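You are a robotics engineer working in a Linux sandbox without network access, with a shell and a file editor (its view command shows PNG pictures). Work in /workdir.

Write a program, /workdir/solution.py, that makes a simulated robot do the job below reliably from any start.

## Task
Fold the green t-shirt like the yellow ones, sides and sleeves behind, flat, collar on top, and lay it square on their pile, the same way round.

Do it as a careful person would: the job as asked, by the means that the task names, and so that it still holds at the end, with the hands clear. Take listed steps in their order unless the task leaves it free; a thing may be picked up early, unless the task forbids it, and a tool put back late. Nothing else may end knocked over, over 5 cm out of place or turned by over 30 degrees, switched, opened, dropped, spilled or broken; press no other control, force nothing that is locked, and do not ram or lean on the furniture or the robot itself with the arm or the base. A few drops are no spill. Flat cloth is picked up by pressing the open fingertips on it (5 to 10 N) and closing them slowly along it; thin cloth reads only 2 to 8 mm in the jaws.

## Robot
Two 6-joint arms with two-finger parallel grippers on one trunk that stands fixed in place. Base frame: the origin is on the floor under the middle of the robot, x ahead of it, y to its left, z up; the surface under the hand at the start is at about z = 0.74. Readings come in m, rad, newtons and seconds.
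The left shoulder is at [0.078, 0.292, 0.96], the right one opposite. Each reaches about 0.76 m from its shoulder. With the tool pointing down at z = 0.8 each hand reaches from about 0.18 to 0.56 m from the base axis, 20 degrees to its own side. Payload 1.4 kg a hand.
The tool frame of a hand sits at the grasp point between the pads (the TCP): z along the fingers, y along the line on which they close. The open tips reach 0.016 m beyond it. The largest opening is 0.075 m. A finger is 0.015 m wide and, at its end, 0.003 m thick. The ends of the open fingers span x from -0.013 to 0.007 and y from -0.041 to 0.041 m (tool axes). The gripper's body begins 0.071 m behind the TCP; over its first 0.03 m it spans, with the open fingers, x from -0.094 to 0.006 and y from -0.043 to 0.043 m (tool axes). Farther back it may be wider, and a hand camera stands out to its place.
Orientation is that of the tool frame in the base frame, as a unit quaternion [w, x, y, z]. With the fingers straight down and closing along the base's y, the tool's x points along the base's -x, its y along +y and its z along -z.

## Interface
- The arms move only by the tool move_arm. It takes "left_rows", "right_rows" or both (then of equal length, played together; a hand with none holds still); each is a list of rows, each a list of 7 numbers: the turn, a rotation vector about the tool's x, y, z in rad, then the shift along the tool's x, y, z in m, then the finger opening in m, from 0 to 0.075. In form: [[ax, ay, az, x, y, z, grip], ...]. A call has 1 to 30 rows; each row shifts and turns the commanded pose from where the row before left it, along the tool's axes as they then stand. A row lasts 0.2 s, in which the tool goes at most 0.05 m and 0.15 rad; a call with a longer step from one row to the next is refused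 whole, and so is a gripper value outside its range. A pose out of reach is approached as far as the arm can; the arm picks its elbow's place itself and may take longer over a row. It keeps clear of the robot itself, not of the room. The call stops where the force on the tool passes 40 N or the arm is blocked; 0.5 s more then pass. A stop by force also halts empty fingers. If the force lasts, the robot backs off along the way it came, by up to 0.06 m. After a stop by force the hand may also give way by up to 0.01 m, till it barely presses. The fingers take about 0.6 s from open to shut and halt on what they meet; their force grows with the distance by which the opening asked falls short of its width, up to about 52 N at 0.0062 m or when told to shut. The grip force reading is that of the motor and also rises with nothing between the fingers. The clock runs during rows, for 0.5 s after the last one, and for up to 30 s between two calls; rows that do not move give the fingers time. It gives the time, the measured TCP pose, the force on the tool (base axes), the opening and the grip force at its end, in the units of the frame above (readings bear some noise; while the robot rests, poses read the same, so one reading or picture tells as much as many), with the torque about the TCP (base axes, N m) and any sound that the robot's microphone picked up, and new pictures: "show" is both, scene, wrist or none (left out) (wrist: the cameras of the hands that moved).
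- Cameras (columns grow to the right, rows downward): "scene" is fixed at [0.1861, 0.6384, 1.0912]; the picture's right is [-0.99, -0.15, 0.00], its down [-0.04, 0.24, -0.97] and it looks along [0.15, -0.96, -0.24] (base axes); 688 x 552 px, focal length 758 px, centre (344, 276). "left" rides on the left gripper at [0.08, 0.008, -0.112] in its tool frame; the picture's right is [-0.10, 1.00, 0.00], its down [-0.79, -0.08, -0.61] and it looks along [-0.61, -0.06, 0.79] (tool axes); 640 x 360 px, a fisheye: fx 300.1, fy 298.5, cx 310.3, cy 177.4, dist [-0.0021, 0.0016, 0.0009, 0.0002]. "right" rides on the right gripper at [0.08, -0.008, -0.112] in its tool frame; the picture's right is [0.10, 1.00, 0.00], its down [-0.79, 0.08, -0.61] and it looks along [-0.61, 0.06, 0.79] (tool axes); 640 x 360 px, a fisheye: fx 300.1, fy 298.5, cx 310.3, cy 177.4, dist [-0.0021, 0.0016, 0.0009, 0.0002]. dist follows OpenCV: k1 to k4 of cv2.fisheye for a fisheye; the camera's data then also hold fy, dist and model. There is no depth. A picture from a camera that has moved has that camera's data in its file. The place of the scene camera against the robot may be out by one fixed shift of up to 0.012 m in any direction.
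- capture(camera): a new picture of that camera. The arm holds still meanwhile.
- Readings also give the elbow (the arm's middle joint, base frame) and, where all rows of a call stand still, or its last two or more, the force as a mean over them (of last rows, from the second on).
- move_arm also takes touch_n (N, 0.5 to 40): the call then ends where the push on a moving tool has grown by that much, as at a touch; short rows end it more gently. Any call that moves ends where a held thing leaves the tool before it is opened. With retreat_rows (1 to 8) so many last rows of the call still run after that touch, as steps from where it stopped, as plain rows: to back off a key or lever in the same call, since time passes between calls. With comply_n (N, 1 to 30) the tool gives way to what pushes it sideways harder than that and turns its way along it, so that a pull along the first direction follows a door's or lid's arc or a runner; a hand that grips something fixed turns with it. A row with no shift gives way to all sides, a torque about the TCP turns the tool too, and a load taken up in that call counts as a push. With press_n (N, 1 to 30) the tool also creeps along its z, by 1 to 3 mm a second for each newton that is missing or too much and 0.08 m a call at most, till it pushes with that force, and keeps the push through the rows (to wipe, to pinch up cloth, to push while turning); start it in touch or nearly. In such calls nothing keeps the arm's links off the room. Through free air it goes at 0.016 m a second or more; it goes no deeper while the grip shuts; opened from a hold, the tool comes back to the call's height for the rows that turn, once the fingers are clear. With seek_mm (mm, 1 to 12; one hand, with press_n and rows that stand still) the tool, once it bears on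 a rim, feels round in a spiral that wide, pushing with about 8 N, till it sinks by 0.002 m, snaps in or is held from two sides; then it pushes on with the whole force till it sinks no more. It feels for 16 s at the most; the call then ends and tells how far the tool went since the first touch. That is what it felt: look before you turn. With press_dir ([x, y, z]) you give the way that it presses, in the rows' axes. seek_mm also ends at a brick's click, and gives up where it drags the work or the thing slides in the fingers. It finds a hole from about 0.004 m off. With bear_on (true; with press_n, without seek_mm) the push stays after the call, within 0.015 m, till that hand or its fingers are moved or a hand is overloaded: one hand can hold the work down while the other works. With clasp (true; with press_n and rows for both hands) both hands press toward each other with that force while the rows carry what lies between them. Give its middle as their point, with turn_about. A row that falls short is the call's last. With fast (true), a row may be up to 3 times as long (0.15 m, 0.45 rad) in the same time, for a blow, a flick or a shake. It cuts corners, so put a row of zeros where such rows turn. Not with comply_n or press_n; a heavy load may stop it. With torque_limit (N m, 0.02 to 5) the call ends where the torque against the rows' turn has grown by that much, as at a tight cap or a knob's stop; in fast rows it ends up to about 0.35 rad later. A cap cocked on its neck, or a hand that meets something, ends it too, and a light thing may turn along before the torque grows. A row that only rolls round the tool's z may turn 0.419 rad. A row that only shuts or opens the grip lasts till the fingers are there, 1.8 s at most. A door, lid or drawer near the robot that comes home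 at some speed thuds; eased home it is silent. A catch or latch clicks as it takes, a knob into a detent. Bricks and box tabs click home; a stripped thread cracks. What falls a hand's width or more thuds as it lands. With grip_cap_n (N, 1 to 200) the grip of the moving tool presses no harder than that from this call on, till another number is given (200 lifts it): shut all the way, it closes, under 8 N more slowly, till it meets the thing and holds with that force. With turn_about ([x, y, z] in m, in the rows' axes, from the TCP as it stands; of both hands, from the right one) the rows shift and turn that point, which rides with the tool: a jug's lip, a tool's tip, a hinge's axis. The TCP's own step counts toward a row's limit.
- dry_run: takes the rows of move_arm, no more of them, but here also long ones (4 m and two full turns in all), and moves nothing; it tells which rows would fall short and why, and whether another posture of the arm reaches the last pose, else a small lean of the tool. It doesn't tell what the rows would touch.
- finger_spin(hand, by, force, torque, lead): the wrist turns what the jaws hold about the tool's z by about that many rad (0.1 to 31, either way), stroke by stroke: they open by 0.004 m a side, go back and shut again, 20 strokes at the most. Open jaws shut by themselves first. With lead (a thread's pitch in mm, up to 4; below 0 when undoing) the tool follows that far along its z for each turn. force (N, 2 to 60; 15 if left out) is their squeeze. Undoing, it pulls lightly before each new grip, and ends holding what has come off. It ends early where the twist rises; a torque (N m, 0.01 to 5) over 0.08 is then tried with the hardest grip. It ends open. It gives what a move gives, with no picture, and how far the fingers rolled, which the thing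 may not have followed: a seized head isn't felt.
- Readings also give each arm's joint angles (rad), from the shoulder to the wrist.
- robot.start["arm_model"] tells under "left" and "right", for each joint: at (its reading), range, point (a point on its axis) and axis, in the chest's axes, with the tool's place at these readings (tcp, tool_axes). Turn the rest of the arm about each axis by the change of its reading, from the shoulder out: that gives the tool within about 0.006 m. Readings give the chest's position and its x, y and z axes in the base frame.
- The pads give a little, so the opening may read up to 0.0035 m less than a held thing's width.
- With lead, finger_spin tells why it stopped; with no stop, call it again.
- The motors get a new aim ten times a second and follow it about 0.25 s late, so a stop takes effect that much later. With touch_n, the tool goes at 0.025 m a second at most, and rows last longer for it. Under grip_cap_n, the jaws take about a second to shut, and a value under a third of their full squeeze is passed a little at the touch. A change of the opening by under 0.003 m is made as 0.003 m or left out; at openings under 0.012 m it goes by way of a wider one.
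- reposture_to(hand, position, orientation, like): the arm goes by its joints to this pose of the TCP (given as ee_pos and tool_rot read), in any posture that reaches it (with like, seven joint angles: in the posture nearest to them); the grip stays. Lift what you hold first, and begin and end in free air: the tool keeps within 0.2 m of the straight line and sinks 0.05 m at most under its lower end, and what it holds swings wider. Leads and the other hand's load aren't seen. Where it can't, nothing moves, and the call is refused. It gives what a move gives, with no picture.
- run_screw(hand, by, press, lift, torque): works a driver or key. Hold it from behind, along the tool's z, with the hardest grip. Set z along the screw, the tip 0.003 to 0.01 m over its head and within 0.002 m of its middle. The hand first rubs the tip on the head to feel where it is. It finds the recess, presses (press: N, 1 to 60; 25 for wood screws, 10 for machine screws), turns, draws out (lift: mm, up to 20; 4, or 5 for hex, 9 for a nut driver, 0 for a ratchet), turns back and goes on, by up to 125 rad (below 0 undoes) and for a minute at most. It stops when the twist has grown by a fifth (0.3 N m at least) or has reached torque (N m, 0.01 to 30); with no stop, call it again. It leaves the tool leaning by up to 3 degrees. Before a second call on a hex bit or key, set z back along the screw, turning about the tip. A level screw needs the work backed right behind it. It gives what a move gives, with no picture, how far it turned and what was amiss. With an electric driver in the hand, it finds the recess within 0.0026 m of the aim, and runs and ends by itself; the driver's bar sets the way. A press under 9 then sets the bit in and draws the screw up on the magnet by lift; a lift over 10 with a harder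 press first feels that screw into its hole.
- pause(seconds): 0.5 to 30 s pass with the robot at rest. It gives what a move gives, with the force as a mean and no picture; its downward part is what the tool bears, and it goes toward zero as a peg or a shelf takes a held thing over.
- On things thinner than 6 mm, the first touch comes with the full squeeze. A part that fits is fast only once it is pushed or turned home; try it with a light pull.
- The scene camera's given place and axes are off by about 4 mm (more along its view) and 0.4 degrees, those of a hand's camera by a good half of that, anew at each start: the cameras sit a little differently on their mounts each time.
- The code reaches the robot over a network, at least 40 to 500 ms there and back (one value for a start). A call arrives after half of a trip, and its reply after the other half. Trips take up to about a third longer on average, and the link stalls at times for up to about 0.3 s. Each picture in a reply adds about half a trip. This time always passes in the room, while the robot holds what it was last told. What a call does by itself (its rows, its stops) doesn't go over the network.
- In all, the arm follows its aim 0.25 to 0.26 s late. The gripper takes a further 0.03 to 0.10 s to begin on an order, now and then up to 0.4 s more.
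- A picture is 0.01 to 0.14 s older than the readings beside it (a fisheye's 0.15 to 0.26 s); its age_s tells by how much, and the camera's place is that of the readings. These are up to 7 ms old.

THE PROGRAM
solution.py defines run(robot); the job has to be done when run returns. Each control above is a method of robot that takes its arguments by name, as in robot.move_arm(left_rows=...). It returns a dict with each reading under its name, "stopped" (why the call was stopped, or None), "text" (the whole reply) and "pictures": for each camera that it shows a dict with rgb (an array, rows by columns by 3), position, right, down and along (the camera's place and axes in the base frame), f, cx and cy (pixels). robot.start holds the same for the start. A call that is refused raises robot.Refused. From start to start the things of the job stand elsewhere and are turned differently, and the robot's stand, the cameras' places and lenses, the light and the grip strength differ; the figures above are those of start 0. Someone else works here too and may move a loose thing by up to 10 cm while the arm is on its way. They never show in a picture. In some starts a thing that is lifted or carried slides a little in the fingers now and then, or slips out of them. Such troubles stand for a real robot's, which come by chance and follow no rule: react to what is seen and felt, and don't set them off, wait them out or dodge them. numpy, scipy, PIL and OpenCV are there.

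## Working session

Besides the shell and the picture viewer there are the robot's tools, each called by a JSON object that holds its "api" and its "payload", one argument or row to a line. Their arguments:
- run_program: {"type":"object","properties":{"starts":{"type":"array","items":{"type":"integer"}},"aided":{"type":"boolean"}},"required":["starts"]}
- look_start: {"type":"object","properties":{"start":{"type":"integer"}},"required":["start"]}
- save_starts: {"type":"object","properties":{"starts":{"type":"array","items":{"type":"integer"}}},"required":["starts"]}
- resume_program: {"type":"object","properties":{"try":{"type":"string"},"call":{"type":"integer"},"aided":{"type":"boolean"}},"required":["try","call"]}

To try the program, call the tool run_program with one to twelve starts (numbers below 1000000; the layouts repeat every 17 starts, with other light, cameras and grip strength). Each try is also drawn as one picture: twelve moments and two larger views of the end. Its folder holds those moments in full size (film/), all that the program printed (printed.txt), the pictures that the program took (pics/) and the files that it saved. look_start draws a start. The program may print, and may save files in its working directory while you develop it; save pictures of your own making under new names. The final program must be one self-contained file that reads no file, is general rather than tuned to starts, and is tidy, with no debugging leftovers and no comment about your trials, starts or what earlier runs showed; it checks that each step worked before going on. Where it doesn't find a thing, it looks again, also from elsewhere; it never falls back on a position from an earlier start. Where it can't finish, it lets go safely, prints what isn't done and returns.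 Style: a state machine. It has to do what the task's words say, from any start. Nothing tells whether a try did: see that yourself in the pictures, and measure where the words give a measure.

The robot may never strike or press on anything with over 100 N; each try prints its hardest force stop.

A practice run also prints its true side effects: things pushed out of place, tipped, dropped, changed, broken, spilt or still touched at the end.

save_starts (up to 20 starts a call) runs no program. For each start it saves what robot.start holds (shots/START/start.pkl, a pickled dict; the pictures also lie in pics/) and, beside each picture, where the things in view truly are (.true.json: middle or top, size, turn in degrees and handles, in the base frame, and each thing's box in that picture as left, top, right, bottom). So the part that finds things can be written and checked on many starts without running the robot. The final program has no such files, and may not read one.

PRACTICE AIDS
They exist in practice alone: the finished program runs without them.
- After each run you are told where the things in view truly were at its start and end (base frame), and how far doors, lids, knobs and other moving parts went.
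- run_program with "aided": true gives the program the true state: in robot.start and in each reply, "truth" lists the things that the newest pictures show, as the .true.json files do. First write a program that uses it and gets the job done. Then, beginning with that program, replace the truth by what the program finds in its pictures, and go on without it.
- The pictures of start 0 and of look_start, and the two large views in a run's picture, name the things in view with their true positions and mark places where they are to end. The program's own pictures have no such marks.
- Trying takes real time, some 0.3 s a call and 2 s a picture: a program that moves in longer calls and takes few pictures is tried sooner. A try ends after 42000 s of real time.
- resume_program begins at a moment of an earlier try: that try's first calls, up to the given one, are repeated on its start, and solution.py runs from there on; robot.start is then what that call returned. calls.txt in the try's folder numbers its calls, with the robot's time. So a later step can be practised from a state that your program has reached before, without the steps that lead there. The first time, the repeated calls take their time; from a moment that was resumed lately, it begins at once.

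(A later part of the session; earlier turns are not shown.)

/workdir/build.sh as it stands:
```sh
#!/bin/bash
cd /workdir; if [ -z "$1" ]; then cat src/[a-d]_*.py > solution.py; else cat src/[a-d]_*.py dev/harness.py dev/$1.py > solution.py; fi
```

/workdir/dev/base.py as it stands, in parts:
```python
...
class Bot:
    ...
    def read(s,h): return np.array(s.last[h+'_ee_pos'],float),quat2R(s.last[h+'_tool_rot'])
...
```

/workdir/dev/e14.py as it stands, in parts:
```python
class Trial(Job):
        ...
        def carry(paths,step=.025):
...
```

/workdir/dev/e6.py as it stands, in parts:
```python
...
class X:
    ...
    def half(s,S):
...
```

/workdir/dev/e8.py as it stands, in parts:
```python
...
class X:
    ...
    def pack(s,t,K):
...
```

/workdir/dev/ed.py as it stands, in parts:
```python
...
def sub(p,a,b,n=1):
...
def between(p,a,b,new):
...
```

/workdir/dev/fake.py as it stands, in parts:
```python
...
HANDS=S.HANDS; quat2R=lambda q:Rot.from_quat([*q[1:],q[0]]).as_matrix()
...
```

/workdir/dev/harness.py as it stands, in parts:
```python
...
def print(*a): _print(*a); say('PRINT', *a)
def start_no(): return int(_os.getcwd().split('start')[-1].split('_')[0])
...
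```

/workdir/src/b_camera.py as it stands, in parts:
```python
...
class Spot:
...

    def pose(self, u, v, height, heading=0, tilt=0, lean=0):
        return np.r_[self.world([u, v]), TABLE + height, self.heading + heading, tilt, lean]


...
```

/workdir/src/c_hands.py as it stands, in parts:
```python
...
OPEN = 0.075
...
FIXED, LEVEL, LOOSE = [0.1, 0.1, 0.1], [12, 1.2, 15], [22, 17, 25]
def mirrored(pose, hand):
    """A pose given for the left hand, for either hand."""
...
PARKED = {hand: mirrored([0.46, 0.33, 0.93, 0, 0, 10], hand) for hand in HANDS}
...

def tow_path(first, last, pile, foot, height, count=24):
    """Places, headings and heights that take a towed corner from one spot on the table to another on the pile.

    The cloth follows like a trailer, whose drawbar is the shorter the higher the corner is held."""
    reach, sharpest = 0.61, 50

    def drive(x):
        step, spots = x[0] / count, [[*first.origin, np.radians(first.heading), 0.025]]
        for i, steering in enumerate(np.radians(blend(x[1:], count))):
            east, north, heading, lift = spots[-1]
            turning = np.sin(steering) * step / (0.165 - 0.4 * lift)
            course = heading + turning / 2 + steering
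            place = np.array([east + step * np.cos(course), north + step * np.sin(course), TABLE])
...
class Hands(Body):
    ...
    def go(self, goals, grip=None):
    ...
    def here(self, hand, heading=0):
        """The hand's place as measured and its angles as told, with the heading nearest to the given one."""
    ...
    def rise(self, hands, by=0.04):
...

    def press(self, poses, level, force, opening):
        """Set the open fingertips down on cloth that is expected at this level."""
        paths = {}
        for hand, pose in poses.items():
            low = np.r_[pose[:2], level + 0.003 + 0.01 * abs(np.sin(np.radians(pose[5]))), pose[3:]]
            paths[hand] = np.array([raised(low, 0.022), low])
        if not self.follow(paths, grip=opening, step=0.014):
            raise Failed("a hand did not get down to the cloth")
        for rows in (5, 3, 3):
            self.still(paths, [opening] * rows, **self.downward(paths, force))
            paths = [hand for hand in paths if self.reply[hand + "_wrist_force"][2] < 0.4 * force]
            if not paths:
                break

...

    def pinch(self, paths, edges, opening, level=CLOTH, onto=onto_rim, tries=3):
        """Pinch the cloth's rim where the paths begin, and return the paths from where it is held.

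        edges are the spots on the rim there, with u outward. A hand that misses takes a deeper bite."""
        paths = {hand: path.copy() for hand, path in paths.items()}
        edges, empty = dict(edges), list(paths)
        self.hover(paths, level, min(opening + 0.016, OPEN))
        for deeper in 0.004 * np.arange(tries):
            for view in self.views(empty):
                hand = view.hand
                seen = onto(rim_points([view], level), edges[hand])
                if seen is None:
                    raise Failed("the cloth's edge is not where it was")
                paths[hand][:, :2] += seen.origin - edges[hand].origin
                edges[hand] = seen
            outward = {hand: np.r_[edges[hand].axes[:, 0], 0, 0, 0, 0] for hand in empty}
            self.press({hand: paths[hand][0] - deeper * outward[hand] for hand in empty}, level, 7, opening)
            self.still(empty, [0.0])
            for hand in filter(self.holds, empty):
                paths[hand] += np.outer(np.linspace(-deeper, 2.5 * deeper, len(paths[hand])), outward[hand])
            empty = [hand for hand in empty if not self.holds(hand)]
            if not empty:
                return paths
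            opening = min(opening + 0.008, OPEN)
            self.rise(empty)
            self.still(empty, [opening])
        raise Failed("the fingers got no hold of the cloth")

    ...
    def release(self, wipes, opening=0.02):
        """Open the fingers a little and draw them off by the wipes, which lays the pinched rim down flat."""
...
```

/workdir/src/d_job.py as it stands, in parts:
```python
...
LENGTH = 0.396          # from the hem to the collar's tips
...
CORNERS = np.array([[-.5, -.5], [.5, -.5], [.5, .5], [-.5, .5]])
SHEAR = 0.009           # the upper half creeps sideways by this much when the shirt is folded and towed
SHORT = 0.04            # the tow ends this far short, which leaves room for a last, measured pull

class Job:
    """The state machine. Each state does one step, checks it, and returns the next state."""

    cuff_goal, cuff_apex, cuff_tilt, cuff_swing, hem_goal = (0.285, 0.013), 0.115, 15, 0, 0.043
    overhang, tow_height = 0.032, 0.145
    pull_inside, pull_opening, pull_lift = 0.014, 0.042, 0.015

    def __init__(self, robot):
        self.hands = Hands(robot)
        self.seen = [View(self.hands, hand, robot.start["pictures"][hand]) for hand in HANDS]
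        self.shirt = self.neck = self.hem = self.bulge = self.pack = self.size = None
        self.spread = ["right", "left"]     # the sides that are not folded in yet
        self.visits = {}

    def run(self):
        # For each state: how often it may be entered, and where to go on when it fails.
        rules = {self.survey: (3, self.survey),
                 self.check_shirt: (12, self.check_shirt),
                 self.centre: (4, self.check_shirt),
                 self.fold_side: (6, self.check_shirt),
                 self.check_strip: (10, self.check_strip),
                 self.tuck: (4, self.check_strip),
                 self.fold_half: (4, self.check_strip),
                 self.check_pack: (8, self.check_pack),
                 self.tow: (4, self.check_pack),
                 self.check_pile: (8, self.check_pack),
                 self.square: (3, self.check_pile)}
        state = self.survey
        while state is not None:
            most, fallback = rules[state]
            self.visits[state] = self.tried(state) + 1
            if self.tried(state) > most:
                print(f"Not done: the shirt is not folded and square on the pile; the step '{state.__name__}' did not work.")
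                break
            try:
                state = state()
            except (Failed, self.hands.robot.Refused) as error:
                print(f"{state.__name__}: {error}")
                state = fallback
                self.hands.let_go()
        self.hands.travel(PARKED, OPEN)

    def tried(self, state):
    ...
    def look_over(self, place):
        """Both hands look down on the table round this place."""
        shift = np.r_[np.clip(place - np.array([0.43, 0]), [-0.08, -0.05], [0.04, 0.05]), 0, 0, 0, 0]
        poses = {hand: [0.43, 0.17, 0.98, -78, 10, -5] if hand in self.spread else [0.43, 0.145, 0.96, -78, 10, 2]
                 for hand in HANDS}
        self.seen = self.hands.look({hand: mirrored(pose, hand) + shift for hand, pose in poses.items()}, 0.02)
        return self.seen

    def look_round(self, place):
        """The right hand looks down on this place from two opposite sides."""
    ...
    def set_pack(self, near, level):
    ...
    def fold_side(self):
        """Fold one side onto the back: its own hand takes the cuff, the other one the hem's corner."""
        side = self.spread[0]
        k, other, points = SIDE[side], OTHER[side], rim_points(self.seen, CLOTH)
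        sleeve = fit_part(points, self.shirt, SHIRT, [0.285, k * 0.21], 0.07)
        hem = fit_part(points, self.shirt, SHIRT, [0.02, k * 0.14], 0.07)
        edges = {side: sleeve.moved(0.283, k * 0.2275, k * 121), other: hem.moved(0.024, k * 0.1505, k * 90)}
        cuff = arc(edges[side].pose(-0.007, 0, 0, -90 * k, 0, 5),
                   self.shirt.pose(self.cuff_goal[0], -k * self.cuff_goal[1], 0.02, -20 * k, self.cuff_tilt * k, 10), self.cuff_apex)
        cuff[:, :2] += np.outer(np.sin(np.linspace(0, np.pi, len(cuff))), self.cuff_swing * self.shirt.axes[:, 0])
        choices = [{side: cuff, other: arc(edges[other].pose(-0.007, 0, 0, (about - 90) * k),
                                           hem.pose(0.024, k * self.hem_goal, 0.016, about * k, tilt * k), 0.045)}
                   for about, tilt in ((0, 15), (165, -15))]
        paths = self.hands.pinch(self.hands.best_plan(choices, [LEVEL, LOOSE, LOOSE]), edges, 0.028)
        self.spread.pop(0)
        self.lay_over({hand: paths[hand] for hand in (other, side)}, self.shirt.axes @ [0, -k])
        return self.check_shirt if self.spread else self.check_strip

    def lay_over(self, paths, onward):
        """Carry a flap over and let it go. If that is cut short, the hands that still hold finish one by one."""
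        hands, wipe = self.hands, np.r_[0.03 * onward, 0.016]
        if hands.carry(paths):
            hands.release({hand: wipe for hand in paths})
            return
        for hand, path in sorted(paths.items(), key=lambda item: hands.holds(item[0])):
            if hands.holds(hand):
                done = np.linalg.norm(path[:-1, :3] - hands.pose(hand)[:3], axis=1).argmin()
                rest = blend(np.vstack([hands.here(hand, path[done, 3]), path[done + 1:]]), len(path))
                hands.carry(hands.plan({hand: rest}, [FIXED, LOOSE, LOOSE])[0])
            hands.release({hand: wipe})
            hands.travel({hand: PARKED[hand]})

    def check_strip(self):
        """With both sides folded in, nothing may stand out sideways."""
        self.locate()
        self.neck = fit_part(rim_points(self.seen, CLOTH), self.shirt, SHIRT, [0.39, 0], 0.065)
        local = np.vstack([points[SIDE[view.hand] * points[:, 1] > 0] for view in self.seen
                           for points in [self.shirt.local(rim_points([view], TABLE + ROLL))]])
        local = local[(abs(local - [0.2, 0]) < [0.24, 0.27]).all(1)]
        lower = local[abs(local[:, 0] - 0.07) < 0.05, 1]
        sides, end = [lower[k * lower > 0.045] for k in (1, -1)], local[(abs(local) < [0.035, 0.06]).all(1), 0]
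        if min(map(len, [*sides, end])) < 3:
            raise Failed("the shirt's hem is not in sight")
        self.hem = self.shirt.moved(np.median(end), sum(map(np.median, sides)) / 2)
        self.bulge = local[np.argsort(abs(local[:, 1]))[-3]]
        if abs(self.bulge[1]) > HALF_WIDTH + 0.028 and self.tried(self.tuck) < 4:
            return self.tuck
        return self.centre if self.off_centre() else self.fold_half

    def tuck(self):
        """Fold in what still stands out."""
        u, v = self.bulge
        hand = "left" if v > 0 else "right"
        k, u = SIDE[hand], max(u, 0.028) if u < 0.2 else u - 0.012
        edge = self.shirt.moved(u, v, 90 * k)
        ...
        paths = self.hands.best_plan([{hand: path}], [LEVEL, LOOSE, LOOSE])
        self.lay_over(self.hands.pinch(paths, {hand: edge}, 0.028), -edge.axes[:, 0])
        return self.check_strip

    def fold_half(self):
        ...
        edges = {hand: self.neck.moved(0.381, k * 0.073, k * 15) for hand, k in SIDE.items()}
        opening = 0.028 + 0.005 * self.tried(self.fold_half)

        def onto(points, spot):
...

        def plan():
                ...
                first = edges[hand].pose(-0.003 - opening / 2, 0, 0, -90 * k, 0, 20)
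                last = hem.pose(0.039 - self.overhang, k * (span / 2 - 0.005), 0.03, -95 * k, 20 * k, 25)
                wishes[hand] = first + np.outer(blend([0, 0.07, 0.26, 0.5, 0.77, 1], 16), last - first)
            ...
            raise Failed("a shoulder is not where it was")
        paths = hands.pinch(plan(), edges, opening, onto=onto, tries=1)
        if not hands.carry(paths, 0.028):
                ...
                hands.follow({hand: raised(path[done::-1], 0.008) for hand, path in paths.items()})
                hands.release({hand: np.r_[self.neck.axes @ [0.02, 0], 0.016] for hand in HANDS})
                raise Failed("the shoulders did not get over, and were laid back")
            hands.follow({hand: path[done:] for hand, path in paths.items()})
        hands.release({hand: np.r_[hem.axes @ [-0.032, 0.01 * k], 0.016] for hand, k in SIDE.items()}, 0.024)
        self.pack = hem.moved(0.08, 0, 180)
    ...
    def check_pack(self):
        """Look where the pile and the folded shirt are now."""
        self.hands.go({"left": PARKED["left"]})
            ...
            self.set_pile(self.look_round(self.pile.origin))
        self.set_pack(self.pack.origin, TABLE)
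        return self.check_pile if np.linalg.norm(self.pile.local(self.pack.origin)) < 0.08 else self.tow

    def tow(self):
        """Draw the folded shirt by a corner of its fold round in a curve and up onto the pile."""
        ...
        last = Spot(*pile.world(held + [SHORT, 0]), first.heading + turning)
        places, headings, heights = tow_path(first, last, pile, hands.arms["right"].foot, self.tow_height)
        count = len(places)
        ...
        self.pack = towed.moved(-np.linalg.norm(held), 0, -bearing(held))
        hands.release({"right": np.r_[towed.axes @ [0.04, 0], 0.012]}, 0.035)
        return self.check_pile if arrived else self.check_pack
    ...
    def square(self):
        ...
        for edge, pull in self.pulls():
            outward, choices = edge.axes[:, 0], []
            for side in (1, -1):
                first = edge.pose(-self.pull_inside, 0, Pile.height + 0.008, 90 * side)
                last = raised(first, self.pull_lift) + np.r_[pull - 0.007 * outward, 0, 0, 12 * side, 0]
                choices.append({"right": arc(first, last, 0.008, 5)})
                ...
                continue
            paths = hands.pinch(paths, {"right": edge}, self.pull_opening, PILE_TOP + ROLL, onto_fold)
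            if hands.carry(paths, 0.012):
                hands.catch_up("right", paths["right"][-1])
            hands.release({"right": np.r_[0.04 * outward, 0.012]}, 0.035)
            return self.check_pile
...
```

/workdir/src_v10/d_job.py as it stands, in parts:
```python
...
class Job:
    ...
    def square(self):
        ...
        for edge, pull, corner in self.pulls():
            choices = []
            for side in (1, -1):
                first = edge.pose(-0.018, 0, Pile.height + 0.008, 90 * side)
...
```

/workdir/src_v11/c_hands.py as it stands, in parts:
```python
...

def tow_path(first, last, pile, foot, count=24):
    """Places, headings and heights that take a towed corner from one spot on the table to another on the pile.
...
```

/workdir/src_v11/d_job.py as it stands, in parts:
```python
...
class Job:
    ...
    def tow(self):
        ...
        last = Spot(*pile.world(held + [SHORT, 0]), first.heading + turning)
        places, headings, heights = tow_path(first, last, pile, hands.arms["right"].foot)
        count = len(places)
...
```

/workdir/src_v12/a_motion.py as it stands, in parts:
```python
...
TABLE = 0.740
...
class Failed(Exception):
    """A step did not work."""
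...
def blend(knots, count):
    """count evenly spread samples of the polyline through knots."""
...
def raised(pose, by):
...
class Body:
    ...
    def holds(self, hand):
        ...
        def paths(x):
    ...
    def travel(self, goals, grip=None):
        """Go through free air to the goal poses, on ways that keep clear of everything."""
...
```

View /workdir/dev/v.png

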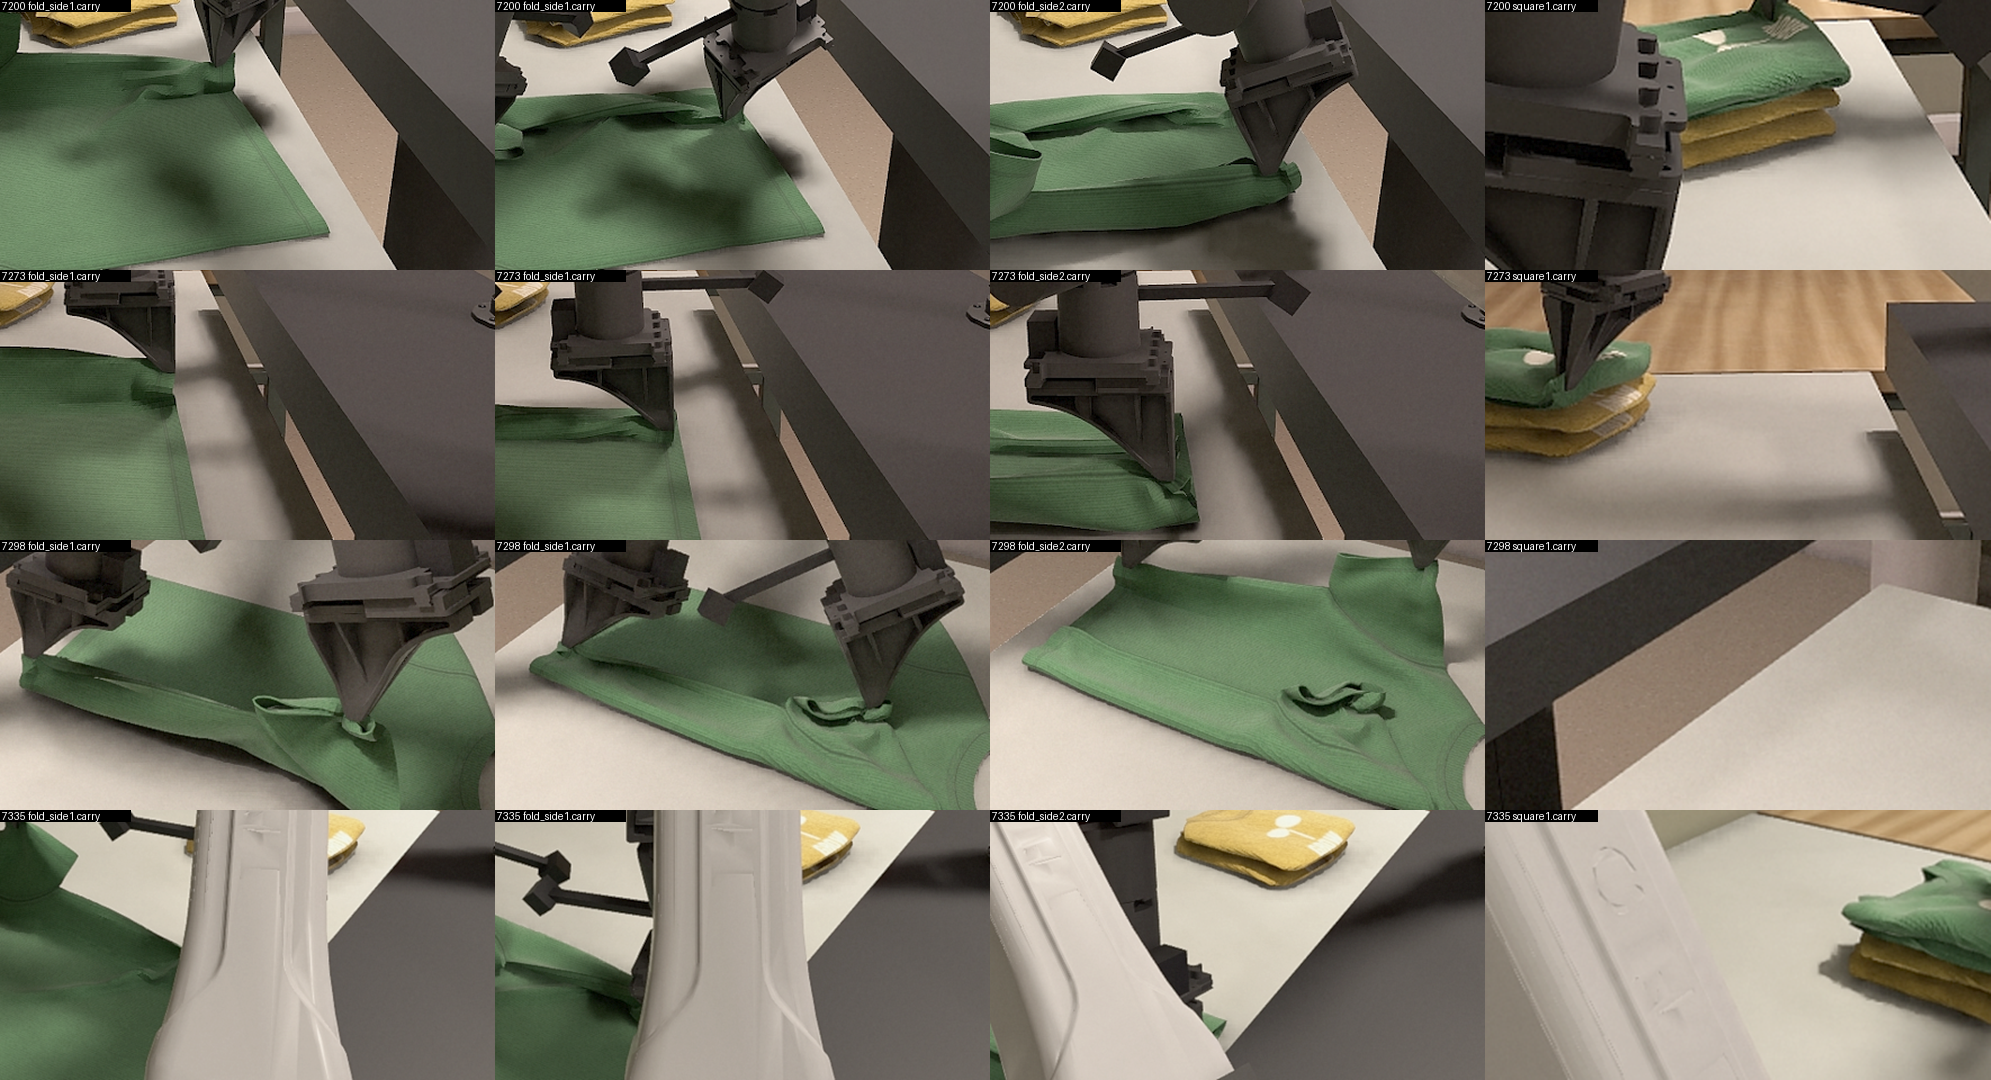

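```bash
cd /workdir && cp -r src src_v13; cat dev/ed.py; python - <<'E'
exec(open('dev/ed.py').read())
sub(D,'''    cuff_goal, cuff_apex, cuff_tilt, cuff_swing, hem_goal = (0.285, 0.013), 0.115, 15, 0, 0.043
    overhang, tow_height = 0.032, 0.145
    pull_inside, pull_opening, pull_lift = 0.014, 0.042, 0.015
''','''    cuff_goal, cuff_apex, cuff_wipe, hem_wipe, shoulder_force = (0.272, 0.008), 0.115, (0.03, 0.016), (0.03, 0.016), 9
''')
sub(D,'SHEAR = 0.009 ','SHEAR = 0.011 ')
sub(D,'SHORT = 0.04 ','SHORT = 0.045')
sub(D,"0.02, -20 * k, self.cuff_tilt * k, 10), self.cuff_apex)","0.02, -20 * k, 15 * k, 10), self.cuff_apex)")
sub(D,"        cuff[:, :2] += np.outer(np.sin(np.linspace(0, np.pi, len(cuff))), self.cuff_swing * self.shirt.axes[:, 0])\n","")
sub(D,"k * self.hem_goal","k * 0.043")
sub(D,"self.lay_over({hand: paths[hand] for hand in (other, side)}, self.shirt.axes @ [0, -k])",
      "self.lay_over(paths, {other: self.shirt.shift(0, -k * self.hem_wipe[0], self.hem_wipe[1]), side: self.shirt.shift(0, -k * self.cuff_wipe[0], self.cuff_wipe[1])})")
between(D,'    def lay_over(self','    def check_strip','''    def lay_over(self, paths, wipes):
        """Carry a flap over and let it go. If that is cut short, the hands that still hold finish one by one."""
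        hands = self.hands
        if hands.carry(paths):
            hands.release(wipes)
            return
        for hand in sorted(wipes, key=hands.holds):
            if hands.holds(hand):
                path = paths[hand]
                done = np.linalg.norm(path[:-1, :3] - hands.pose(hand)[:3], axis=1).argmin()
                rest = blend(np.vstack([hands.here(hand, path[done, 3]), path[done + 1:]]), len(path))
                hands.carry(hands.plan({hand: rest}, [FIXED, LOOSE, LOOSE])[0])
            hands.release({hand: wipes[hand]})
            hands.travel({hand: PARKED[hand]})

''')
sub(D,"{hand: edge}, 0.028), -edge.axes[:, 0])","{hand: edge}, 0.028), {hand: edge.shift(-0.03, 0, 0.016)})")
sub(D,"        opening = 0.028 + 0.005 * self.tried(self.fold_half)\n","        opening, landing = (0.033, 0.008) if self.tried(self.fold_half) == 1 else (0.039, 0.02)\n")
sub(D,"hem.pose(0.039 - self.overhang,","hem.pose(landing,")
sub(D,"onto=onto, tries=1)","onto=onto, tries=1, force=self.shoulder_force)")
sub(D,"np.r_[self.neck.axes @ [0.02, 0], 0.016]","self.neck.shift(0.02, 0, 0.016)")
sub(D,"np.r_[hem.axes @ [-0.032, 0.01 * k], 0.016]","hem.shift(-0.032, 0.01 * k, 0.016)")
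sub(D,"np.r_[towed.axes @ [0.04, 0], 0.012]","towed.shift(0.04, 0, 0.012)")
sub(D,', hands.arms["right"].foot, self.tow_height)',', hands.arms["right"].foot)')
sub(C,"def tow_path(first, last, pile, foot, height, count=24)","def tow_path(first, last, pile, foot, count=24)")
sub(C,"reach, sharpest = 0.61, 50","reach, height, sharpest = 0.61, 0.145, 50")
sub(D,"edge.pose(-self.pull_inside,","edge.pose(-0.014,")
sub(D,"raised(first, self.pull_lift) + np.r_[pull - 0.007 * outward, 0, 0, 12 * side, 0]","first + np.r_[pull - 0.007 * edge.axes[:, 0], 0.015, 0, 12 * side, 0]")
sub(D,"            outward, choices = edge.axes[:, 0], []\n","            choices = []\n")
sub(D,"self.pull_opening","0.042")
sub(D,"np.r_[0.04 * outward, 0.012]","edge.shift(0.04, 0, 0.012)")
sub(D,'''        self.set_pack(self.pack.origin, TABLE)
''','''        self.set_pack(self.pack.origin, TABLE)
        if self.size[0] > 0.8 * LENGTH and not self.tried(self.tow):
            return self.check_strip
''')
sub(D,'"""Look where the pile and the folded shirt are now."""','"""The shirt has to be folded in half. Look where it and the pile are now."""')
sub(D,"self.hands.travel(PARKED, OPEN)","self.hands.travel(HOME, OPEN)")
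sub(C,"for hand in HANDS}\n\n\ndef arc","for hand in HANDS}\nHOME = {hand: mirrored([0.34, 0.12, 0.96, 0, 0, 0], hand) for hand in HANDS}\n\n\ndef arc")
sub(C,"onto=onto_rim, tries=3):","onto=onto_rim, tries=3, force=7):")
sub(C,"level, 7, opening)","level, force, opening)")
sub(C,'''        raise Failed("the fingers got no hold of the cloth")''','''        for hand in set(paths) - set(empty):
            self.rise([hand], 0.012)
            self.release({hand: edges[hand].shift(0.025, 0, 0.008)})
        raise Failed("the fingers got no hold of the cloth")''')
sub(B,'''    def pose(self, u, v, height''','''    def shift(self, u, v, up):
        return np.r_[self.axes @ [u, v], up]

    def pose(self, u, v, height''')
E
cat > dev/e15.py <<'E'
class Trial(Job):
    def __init__(s,robot):
        super().__init__(robot); v=start_no()//17%12
        s.cuff_wipe=[(.03,.016),(.042,.002),(.05,-.003)][v%3]
        s.hem_wipe=[(.03,.016),(.022,.02)][v%2]
E
./build.sh e15; python - <<'E'
lay=[10,10,10,0,2,3,4,6,11,12,13,16]
print([8160+17*v+l for v,l in enumerate(lay)])
E
OMP_NUM_THREADS=1 timeout 550 python dev/fake.py 8170 8211 2>&1 | tail -12 | cut -c1-200
```

```text
import os; os.chdir('/workdir')
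def sub(p,a,b,n=1):
    s=open(p).read(); assert s.count(a)>=1,(p,a); open(p,'w').write(s.replace(a,b) if n==0 else s.replace(a,b,n))
def between(p,a,b,new):
    s=open(p).read(); i=s.index(a); j=s.index(b,i) if b else len(s); open(p,'w').write(s[:i]+new+s[j:])
A,B,C,D=['src/'+n for n in('a_motion.py','b_camera.py','c_hands.py','d_job.py')]
[8170, 8187, 8204, 8211, 8230, 8248, 8266, 8285, 8307, 8325, 8343, 8363]
Done: the folded shirt lies square on the pile. It measures 17.9 by 18.9 cm; its edges are up to 0.9 cm off the pile's.
8170 10 t=139 cpu=11 ["PRINT Done: the folded shirt lies square on the pile. It measures 17.9 by 18.9 cm; its edges are up to 0.9 cm off the pile's."] fold_side2.best_plan:14.5 tow1:14.2
Done: the folded shirt lies square on the pile. It measures 17.9 by 18.9 cm; its edges are up to 1.7 cm off the pile's.
8211 0 t=153 cpu=11 ["PRINT Done: the folded shirt lies square on the pile. It measures 17.9 by 18.9 cm; its edges are up to 1.7 cm off the pile's."] 
```

```bash
cd /workdir; tail -c 600 solution.py
```

```text
, camera):
        r = s.r.capture(camera=camera); d = dict(s.last); d.update(r); s.keep(d); return r
    def __getattr__(s, k): return getattr(s.r, k)
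    def save(s): _pickle.dump(s.log, open('log.pkl', 'wb'))
PICTURES = ['pinch.press', 'pinch.still', 'carry']
def run(robot):
    spy = Spy(robot); job = JOB[0] = Trial(spy); spy.body = job.hands
    try: job.run()
    finally: spy.save()
class Trial(Job):
    def __init__(s,robot):
        super().__init__(robot); v=start_no()//17%12
        s.cuff_wipe=[(.03,.016),(.042,.002),(.05,-.003)][v%3]
        s.hem_wipe=[(.03,.016),(.022,.02)][v%2]
```

{"api": "run_program", "payload": {
  "starts": [8170,8187,8199,8211,8230,8248,8266,8285,8307,8325,8343,8363],
  "aided": true
}}

```text
start 8170: the program ran to its end; ended at 186 s after 83 calls; force stops 0; side effects: none; picture: runs/020_start8170/film.png
truly, at the start (base frame, m): green t-shirt middle [0.559, 0.112, 0.742], its own corners (two of the hem, then the upper outer ends) [[0.447, -0.116, 0.742], [0.308, 0.152, 0.743], [0.543, 0.363, 0.743], [0.755, -0.045, 0.743]], the middle of its top edge [0.719, 0.195, 0.742], 100% lying open; folded yellow t-shirt middle [0.418, -0.289, 0.77], turned -110.0 degrees; folded yellow t-shirt middle [0.421, -0.287, 0.75], turned -113.0 degrees
truly, at the end (base frame, m): green t-shirt middle [0.408, -0.289, 0.794], its own corners (two of the hem, then the upper outer ends) [[0.488, -0.315, 0.79], [0.459, -0.353, 0.789], [0.409, -0.328, 0.789], [0.411, -0.255, 0.792]], the middle of its top edge [0.496, -0.333, 0.783], 30% lying open; folded yellow t-shirt middle [0.418, -0.289, 0.77], turned -111.0 degrees; folded yellow t-shirt middle [0.421, -0.287, 0.75], turned -113.0 degrees
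Done: the folded shirt lies square on the pile. It measures 19.6 by 19.0 cm; its edges are up to 1.2 cm off the pile's.

start 8187: the program ran to its end; ended at 175 s after 89 calls; force stops 0; side effects: none; picture: runs/020_start8187/film.png
truly, at the start (base frame, m): green t-shirt middle [0.559, 0.112, 0.742], its own corners (two of the hem, then the upper outer ends) [[0.447, -0.116, 0.742], [0.308, 0.152, 0.743], [0.543, 0.363, 0.743], [0.755, -0.045, 0.743]], the middle of its top edge [0.719, 0.195, 0.742], 100% lying open; folded yellow t-shirt middle [0.418, -0.289, 0.77], turned -110.0 degrees; folded yellow t-shirt middle [0.421, -0.287, 0.75], turned -113.0 degrees
truly, at the end (base frame, m): green t-shirt middle [0.407, -0.289, 0.794], its own corners (two of the hem, then the upper outer ends) [[0.475, -0.327, 0.79], [0.461, -0.361, 0.79], [0.414, -0.261, 0.793], [0.432, -0.308, 0.799]], the middle of its top edge [0.497, -0.329, 0.782], 30% lying open; folded yellow t-shirt middle [0.418, -0.289, 0.77], turned -110.0 degrees; folded yellow t-shirt middle [0.421, -0.287, 0.75], turned -113.0 degrees
Done: the folded shirt lies square on the pile. It measures 19.4 by 19.3 cm; its edges are up to 1.3 cm off the pile's.

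start 8199: the program ran to its end; ended at 164 s after 83 calls; force stops 0; side effects: none; picture: runs/020_start8199/film.png
truly, at the start (base frame, m): green t-shirt middle [0.466, -0.083, 0.742], its own corners (two of the hem, then the upper outer ends) [[0.275, -0.25, 0.742], [0.248, 0.05, 0.743], [0.546, 0.156, 0.743], [0.587, -0.303, 0.743]], the middle of its top edge [0.645, -0.067, 0.742], 100% lying open; folded yellow t-shirt middle [0.414, -0.454, 0.77], turned -63.0 degrees; folded yellow t-shirt middle [0.415, -0.445, 0.75], turned -66.0 degrees
truly, at the end (base frame, m): green t-shirt middle [0.405, -0.449, 0.793], its own corners (two of the hem, then the upper outer ends) [[0.468, -0.388, 0.789], [0.483, -0.428, 0.789], [0.407, -0.418, 0.788], [0.423, -0.46, 0.793]], the middle of its top edge [0.49, -0.405, 0.788], 27% lying open; folded yellow t-shirt middle [0.414, -0.454, 0.77], turned -63.0 degrees; folded yellow t-shirt middle [0.415, -0.445, 0.75], turned -66.0 degrees
Done: the folded shirt lies square on the pile. It measures 18.6 by 18.8 cm; its edges are up to 1.2 cm off the pile's.

start 8211: the program ran to its end; ended at 154 s after 83 calls; force stops 0; side effects: none; picture: runs/020_start8211/film.png
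truly, at the start (base frame, m): green t-shirt middle [0.392, 0.003, 0.742], its own corners (two of the hem, then the upper outer ends) [[0.2, -0.163, 0.742], [0.175, 0.137, 0.742], [0.474, 0.241, 0.743], [0.511, -0.218, 0.743]], the middle of its top edge [0.571, 0.018, 0.742], 100% lying open; folded yellow t-shirt middle [0.371, -0.377, 0.77], turned -84.0 degrees; folded yellow t-shirt middle [0.377, -0.369, 0.75], turned -87.0 degrees
truly, at the end (base frame, m): green t-shirt middle [0.369, -0.372, 0.793], its own corners (two of the hem, then the upper outer ends) [[0.439, -0.357, 0.789], [0.448, -0.389, 0.79], [0.397, -0.344, 0.789], [0.389, -0.383, 0.791]], the middle of its top edge [0.466, -0.366, 0.782], 28% lying open; folded yellow t-shirt middle [0.371, -0.377, 0.77], turned -84.0 degrees; folded yellow t-shirt middle [0.377, -0.369, 0.75], turned -87.0 degrees
Done: the folded shirt lies square on the pile. It measures 19.3 by 19.3 cm; its edges are up to 1.2 cm off the pile's.

start 8230: the program ran to its end; ended at 167 s after 75 calls; force stops 0; side effects: none; picture: runs/020_start8230/film.png
truly, at the start (base frame, m): green t-shirt middle [0.443, 0.014, 0.742], its own corners (two of the hem, then the upper outer ends) [[0.256, -0.159, 0.742], [0.222, 0.14, 0.743], [0.518, 0.254, 0.743], [0.569, -0.204, 0.743]], the middle of its top edge [0.622, 0.034, 0.742], 100% lying open; folded yellow t-shirt middle [0.356, -0.458, 0.77], turned -82.0 degrees; folded yellow t-shirt middle [0.361, -0.449, 0.75], turned -85.0 degrees
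truly, at the end (base frame, m): green t-shirt middle [0.345, -0.452, 0.793], its own corners (two of the hem, then the upper outer ends) [[0.426, -0.422, 0.79], [0.435, -0.453, 0.79], [0.377, -0.431, 0.79], [0.356, -0.458, 0.796]], the middle of its top edge [0.438, -0.448, 0.792], 28% lying open; folded yellow t-shirt middle [0.356, -0.458, 0.77], turned -82.0 degrees; folded yellow t-shirt middle [0.361, -0.449, 0.75], turned -85.0 degrees
Done: the folded shirt lies square on the pile. It measures 20.1 by 18.9 cm; its edges are up to 1.2 cm off the pile's.

start 8248: the program ran to its end; ended at 161 s after 83 calls; force stops 0; side effects: none; picture: runs/020_start8248/film.png
truly, at the start (base frame, m): green t-shirt middle [0.45, 0.024, 0.742], its own corners (two of the hem, then the upper outer ends) [[0.278, -0.163, 0.742], [0.22, 0.132, 0.742], [0.505, 0.269, 0.743], [0.593, -0.183, 0.743]], the middle of its top edge [0.626, 0.059, 0.742], 100% lying open; folded yellow t-shirt middle [0.494, -0.439, 0.77], turned -79.0 degrees; folded yellow t-shirt middle [0.498, -0.43, 0.75], turned -82.0 degrees
truly, at the end (base frame, m): green t-shirt middle [0.483, -0.432, 0.793], its own corners (two of the hem, then the upper outer ends) [[0.547, -0.382, 0.792], [0.555, -0.44, 0.795], [0.51, -0.402, 0.786], [0.488, -0.439, 0.79]], the middle of its top edge [0.582, -0.407, 0.782], 29% lying open; folded yellow t-shirt middle [0.494, -0.439, 0.77], turned -79.0 degrees; folded yellow t-shirt middle [0.498, -0.43, 0.75], turned -82.0 degrees
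Done: the folded shirt lies square on the pile. It measures 18.3 by 19.4 cm; its edges are up to 1.3 cm off the pile's.

start 8266: the program ran to its end; ended at 177 s after 95 calls; force stops 0; side effects: none; picture: runs/020_start8266/film.png
truly, at the start (base frame, m): green t-shirt middle [0.407, 0.011, 0.742], its own corners (two of the hem, then the upper outer ends) [[0.191, -0.124, 0.742], [0.214, 0.176, 0.742], [0.525, 0.233, 0.743], [0.49, -0.227, 0.743]], the middle of its top edge [0.586, -0.003, 0.742], 100% lying open; folded yellow t-shirt middle [0.327, -0.398, 0.77], turned -76.0 degrees; folded yellow t-shirt middle [0.331, -0.388, 0.75], turned -79.0 degrees
truly, at the end (base frame, m): green t-shirt middle [0.313, -0.395, 0.794], its own corners (two of the hem, then the upper outer ends) [[0.392, -0.362, 0.79], [0.391, -0.399, 0.789], [0.324, -0.406, 0.792], [0.329, -0.376, 0.788]], the middle of its top edge [0.406, -0.371, 0.784], 28% lying open; folded yellow t-shirt middle [0.327, -0.398, 0.77], turned -76.0 degrees; folded yellow t-shirt middle [0.331, -0.388, 0.75], turned -79.0 degrees
Done: the folded shirt lies square on the pile. It measures 18.8 by 18.6 cm; its edges are up to 1.0 cm off the pile's.

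start 8285: the program ran to its end; ended at 156 s after 83 calls; force stops 0; side effects: none; picture: runs/020_start8285/film.png
truly, at the start (base frame, m): green t-shirt middle [0.435, -0.015, 0.742], its own corners (two of the hem, then the upper outer ends) [[0.214, -0.141, 0.742], [0.248, 0.159, 0.742], [0.562, 0.203, 0.743], [0.509, -0.255, 0.743]], the middle of its top edge [0.614, -0.035, 0.742], 100% lying open; folded yellow t-shirt middle [0.31, -0.442, 0.77], turned -99.0 degrees; folded yellow t-shirt middle [0.314, -0.438, 0.75], turned -102.0 degrees
truly, at the end (base frame, m): green t-shirt middle [0.317, -0.441, 0.793], its own corners (two of the hem, then the upper outer ends) [[0.407, -0.441, 0.796], [0.396, -0.494, 0.79], [0.326, -0.448, 0.785], [0.324, -0.464, 0.795]], the middle of its top edge [0.411, -0.457, 0.797], 29% lying open; folded yellow t-shirt middle [0.31, -0.442, 0.77], turned -99.0 degrees; folded yellow t-shirt middle [0.314, -0.438, 0.75], turned -102.0 degrees
Not done: the folded shirt lies on the pile, but does not match it. It measures 18.8 by 19.3 cm; its edges are up to 2.7 cm off the pile's.

start 8307: the program ran to its end; ended at 148 s after 83 calls; force stops 0; side effects: none; picture: runs/020_start8307/film.png
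truly, at the start (base frame, m): green t-shirt middle [0.474, -0.097, 0.742], its own corners (two of the hem, then the upper outer ends) [[0.296, -0.279, 0.742], [0.247, 0.018, 0.742], [0.536, 0.146, 0.743], [0.611, -0.308, 0.743]], the middle of its top edge [0.651, -0.068, 0.742], 100% lying open; folded yellow t-shirt middle [0.362, -0.458, 0.77], turned -125.0 degrees; folded yellow t-shirt middle [0.363, -0.454, 0.75], turned -128.0 degrees
truly, at the end (base frame, m): green t-shirt middle [0.362, -0.455, 0.792], its own corners (two of the hem, then the upper outer ends) [[0.451, -0.483, 0.79], [0.417, -0.521, 0.79], [0.405, -0.431, 0.79], [0.352, -0.489, 0.795]], the middle of its top edge [0.445, -0.51, 0.785], 27% lying open; folded yellow t-shirt middle [0.362, -0.458, 0.77], turned -125.0 degrees; folded yellow t-shirt middle [0.363, -0.454, 0.75], turned -128.0 degrees
Done: the folded shirt lies square on the pile. It measures 17.6 by 19.1 cm; its edges are up to 1.2 cm off the pile's.

start 8325: the program ran to its end; ended at 172 s after 100 calls; force stops 0; side effects: none; picture: runs/020_start8325/film.png
truly, at the start (base frame, m): green t-shirt middle [0.449, -0.06, 0.742], its own corners (two of the hem, then the upper outer ends) [[0.257, -0.227, 0.742], [0.232, 0.073, 0.742], [0.53, 0.178, 0.743], [0.569, -0.281, 0.743]], the middle of its top edge [0.628, -0.045, 0.742], 100% lying open; folded yellow t-shirt middle [0.306, -0.401, 0.77], turned -78.0 degrees; folded yellow t-shirt middle [0.31, -0.392, 0.75], turned -80.0 degrees
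truly, at the end (base frame, m): green t-shirt middle [0.311, -0.4, 0.793], its own corners (two of the hem, then the upper outer ends) [[0.364, -0.345, 0.789], [0.371, -0.408, 0.789], [0.31, -0.397, 0.786], [0.359, -0.408, 0.792]], the middle of its top edge [0.41, -0.376, 0.766], 31% lying open; folded yellow t-shirt middle [0.306, -0.401, 0.77], turned -78.0 degrees; folded yellow t-shirt middle [0.31, -0.392, 0.75], turned -80.0 degrees
Done: the folded shirt lies square on the pile. It measures 19.0 by 19.6 cm; its edges are up to 1.7 cm off the pile's.

start 8343: the program ran to its end; ended at 182 s after 83 calls; force stops 0; side effects: none; picture: runs/020_start8343/film.png
truly, at the start (base frame, m): green t-shirt middle [0.501, -0.027, 0.742], its own corners (two of the hem, then the upper outer ends) [[0.343, -0.227, 0.742], [0.263, 0.064, 0.742], [0.536, 0.222, 0.743], [0.66, -0.222, 0.743]], the middle of its top edge [0.674, 0.021, 0.742], 100% lying open; folded yellow t-shirt middle [0.437, -0.449, 0.77], turned -77.0 degrees; folded yellow t-shirt middle [0.441, -0.439, 0.75], turned -79.0 degrees
truly, at the end (base frame, m): green t-shirt middle [0.439, -0.44, 0.793], its own corners (two of the hem, then the upper outer ends) [[0.505, -0.415, 0.792], [0.52, -0.442, 0.79], [0.457, -0.421, 0.788], [0.46, -0.457, 0.797]], the middle of its top edge [0.533, -0.411, 0.778], 30% lying open; folded yellow t-shirt middle [0.437, -0.449, 0.77], turned -77.0 degrees; folded yellow t-shirt middle [0.441, -0.439, 0.75], turned -79.0 degrees
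Done: the folded shirt lies square on the pile. It measures 19.6 by 19.5 cm; its edges are up to 2.2 cm off the pile's.

start 8363: the program ran to its end; ended at 154 s after 83 calls; force stops 0; side effects: none; picture: runs/020_start8363/film.png
truly, at the start (base frame, m): green t-shirt middle [0.512, -0.011, 0.742], its own corners (two of the hem, then the upper outer ends) [[0.324, -0.182, 0.742], [0.292, 0.118, 0.742], [0.588, 0.229, 0.743], [0.636, -0.229, 0.743]], the middle of its top edge [0.691, 0.008, 0.742], 100% lying open; folded yellow t-shirt middle [0.476, -0.484, 0.77], turned -94.0 degrees; folded yellow t-shirt middle [0.481, -0.48, 0.75], turned -97.0 degrees
truly, at the end (base frame, m): green t-shirt middle [0.469, -0.475, 0.793], its own corners (two of the hem, then the upper outer ends) [[0.549, -0.473, 0.79], [0.537, -0.5, 0.79], [0.466, -0.471, 0.785], [0.499, -0.494, 0.792]], the middle of its top edge [0.572, -0.485, 0.782], 30% lying open; folded yellow t-shirt middle [0.476, -0.484, 0.77], turned -94.0 degrees; folded yellow t-shirt middle [0.481, -0.48, 0.75], turned -97.0 degrees
Done: the folded shirt lies square on the pile. It measures 19.4 by 19.7 cm; its edges are up to 1.5 cm off the pile's.
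```

```bash
cd /workdir; cd dev; export OMP_NUM_THREADS=1; python res.py 020 | grep -v hand | cut -c1-150; python c24.py 020; python c14.py 020 all 6 check_pack1 'check_pile.' | tail -1
```

```text
8170 layout 10 v 0
   check_pile1 [[-48,-69],[124,-81],[115,90],[-27,91]] neck [123,-3] hem [110,-10] a-3/-8 top 38 est [35,17] 0 Y [0,0]-1 [2,3]-3
   check_pile2 [[-102,-76],[82,-93],[81,76],[-75,82]] neck [88,-15] hem [68,-23] a-4/-10 top 38 est [-1,5] -2 Y [0,0]-1 [2,3]-3
8187 layout 10 v 1
   check_pile1 [[-49,-77],[102,-80],[104,110],[-41,79]] neck [120,14] hem [102,-12] a6/-3 top 42 est [29,15] 2 Y [0,0]+0 [2,3]-3
   check_pile2 [[-96,-84],[63,-105],[83,91],[-77,73]] neck [88,-11] hem [66,-35] a-1/-7 top 37 est [0,2] -4 Y [0,0]+0 [2,3]-3
8199 layout 5 v 2
   check_pile1 [[-46,-66],[130,-65],[116,98],[-52,94]] neck [125,18] hem [112,21] a1/2 top 32 est [37,13] 4 Y [0,0]+0 [5,8]-3
   check_pile2 [[-89,-70],[85,-71],[84,91],[-89,88]] neck [90,9] hem [76,13] a0/0 top 37 est [3,7] 1 Y [0,0]+0 [5,8]-3
8211 layout 0 v 3
   check_pile1 [[-51,-75],[122,-91],[124,83],[-43,92]] neck [119,-6] hem [104,-9] a-4/-3 top 36 est [36,1] -3 Y [0,0]+0 [7,7]-3
   check_pile2 [[-85,-73],[89,-84],[84,92],[-85,87]] neck [96,1] hem [73,-4] a-1/0 top 35 est [5,3] 0 Y [0,0]+0 [7,7]-3
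8230 layout 2 v 4
   check_pile1 [[-48,-72],[116,-84],[99,104],[-66,86]] neck [117,9] hem [108,18] a1/6 top 35 est [30,7] 4 Y [0,0]+0 [6,8]-3
   check_pile2 [[-90,-68],[67,-99],[85,87],[-97,82]] neck [83,-2] hem [77,10] a-4/3 top 40 est [-4,3] -1 Y [0,0]+0 [6,8]-3
8248 layout 3 v 5
   check_pile1 [[-53,-67],[123,-77],[131,86],[-51,87]] neck [116,7] hem [103,10] a-2/-1 top 37 est [31,5] -2 Y [0,0]+0 [6,8]-3
   check_pile2 [[-95,-68],[84,-76],[80,98],[-98,76]] neck [92,15] hem [61,17] a2/1 top 37 est [-1,9] 2 Y [0,0]+0 [6,8]-3
8266 layout 4 v 6
   check_pile1 [[-51,-69],[131,-81],[120,85],[-36,78]] neck [122,-6] hem [107,-7] a-1/-6 top 40 est [36,-6] -1 Y [0,0]+0 [6,9]-3
   check_pile2 [[-71,-65],[108,-71],[87,102],[-72,86]] neck [104,10] hem [88,4] a2/1 top 37 est [17,4] 3 Y [0,0]+0 [6,9]-3
   check_pile3 [[-89,-65],[83,-74],[70,99],[-90,89]] neck [83,7] hem [67,1] a0/0 top 41 est [-4,3] 0 Y [0,0]+0 [6,9]-3
8285 layout 6 v 7
   check_pile1 [[-44,-80],[117,-98],[137,52],[-24,83]] neck [127,-29] hem [119,-35] a-9/-7 top 35 est [38,-16] -7 Y [0,0]+0 [3,5]-3
   check_pile2 [[-74,-72],[93,-94],[107,71],[-69,92]] neck [102,1] hem [94,-11] a-7/-1 top 31 est [18,-1] -3 Y [0,0]+0 [3,5]-3
8307 layout 11 v 8
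   check_pile1 [[-50,-67],[127,-68],[120,83],[-46,90]] neck [126,7] hem [113,8] a-1/-1 top 33 est [40,12] -1 Y [0,0]+0 [-1,4]-3
   check_pile2 [[-87,-76],[91,-76],[91,86],[-87,71]] neck [98,5] hem [84,5] a2/-0 top 36 est [8,4] 1 Y [0,0]+0 [-1,4]-3
8325 layout 12 v 9
   check_pile1 [[-54,-94],[117,-75],[120,94],[-65,89]] neck [108,6] hem [79,12] a4/3 top 34 est [17,-3] -2 Y [0,0]+0 [6,8]-2
   check_pile2 [[-72,-94],[105,-79],[103,93],[-82,81]] neck [107,3] hem [65,11] a4/3 top 35 est [9,-2] 0 Y [0,0]+0 [6,8]-2
8343 layout 13 v 10
   check_pile1 [[-33,-77],[130,-90],[132,80],[-30,96]] neck [129,1] hem [114,-9] a-5/-1 top 33 est [45,2] -2 Y [0,0]+0 [6,9]-2
   check_pile2 [[-72,-78],[100,-81],[88,98],[-85,91]] neck [102,15] hem [78,3] a1/4 top 34 est [16,6] 3 Y [0,0]+0 [6,9]-2
8363 layout 16 v 11
   check_pile1 [[-55,-81],[114,-79],[120,101],[-50,93]] neck [118,8] hem [99,4] a2/-2 top 37 est [27,7] 0 Y [0,0]+0 [5,4]-3
   check_pile2 [[-96,-77],[78,-84],[85,101],[-86,90]] neck [96,6] hem [67,2] a1/-4 top 37 est [2,11] -2 Y [0,0]+0 [5,4]-3
8170 v 0 R [67 70 71 69 73 66] L [90 92 90 89 84 80] W [157 161 160 158 157 146] neck est err 7
8187 v 1 R [67 72 74 74 76 78] L [86 89 90 86 83 78] W [153 161 164 160 159 156] neck est err 5
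8199 v 2 R [76 83 86 85 82 76] L [72 70 80 83 83 81] W [149 153 166 168 165 157] neck est err -2
8211 v 3 R [70 77 85 88 88 83] L [74 87 93 92 89 85] W [144 164 177 180 177 168] neck est err -1
8230 v 4 R [83 91 96 95 93 89] L [67 68 65 65 79 82] W [150 159 161 160 172 171] neck est err -3
8248 v 5 R [87 86 82 81 80 77] L [79 85 86 86 84 79] W [166 171 169 167 164 157] neck est err -3
8266 v 6 R [79 87 92 91 88 82] L [71 76 76 76 79 76] W [150 163 168 167 167 158] neck est err -5
8285 v 7 R [91 94 92 91 89 85] L [71 76 78 77 73 65] W [162 170 170 168 162 150] neck est err -5
8307 v 8 R [83 88 87 86 83 77] L [78 89 91 86 83 79] W [161 176 179 172 166 156] neck est err 1
8325 v 9 R [ 97 101 102 101 100  96] L [122 106  92  86  79  74] W [219 207 194 187 179 170] neck est err -3
8343 v 10 R [68 73 84 84 80 73] L [85 92 97 97 95 91] W [153 166 181 181 175 164] neck est err 3
8363 v 11 R [74 75 75 75 79 76] L [ 83  95 105 103  98  91] W [157 170 179 178 177 167] neck est err 4
```

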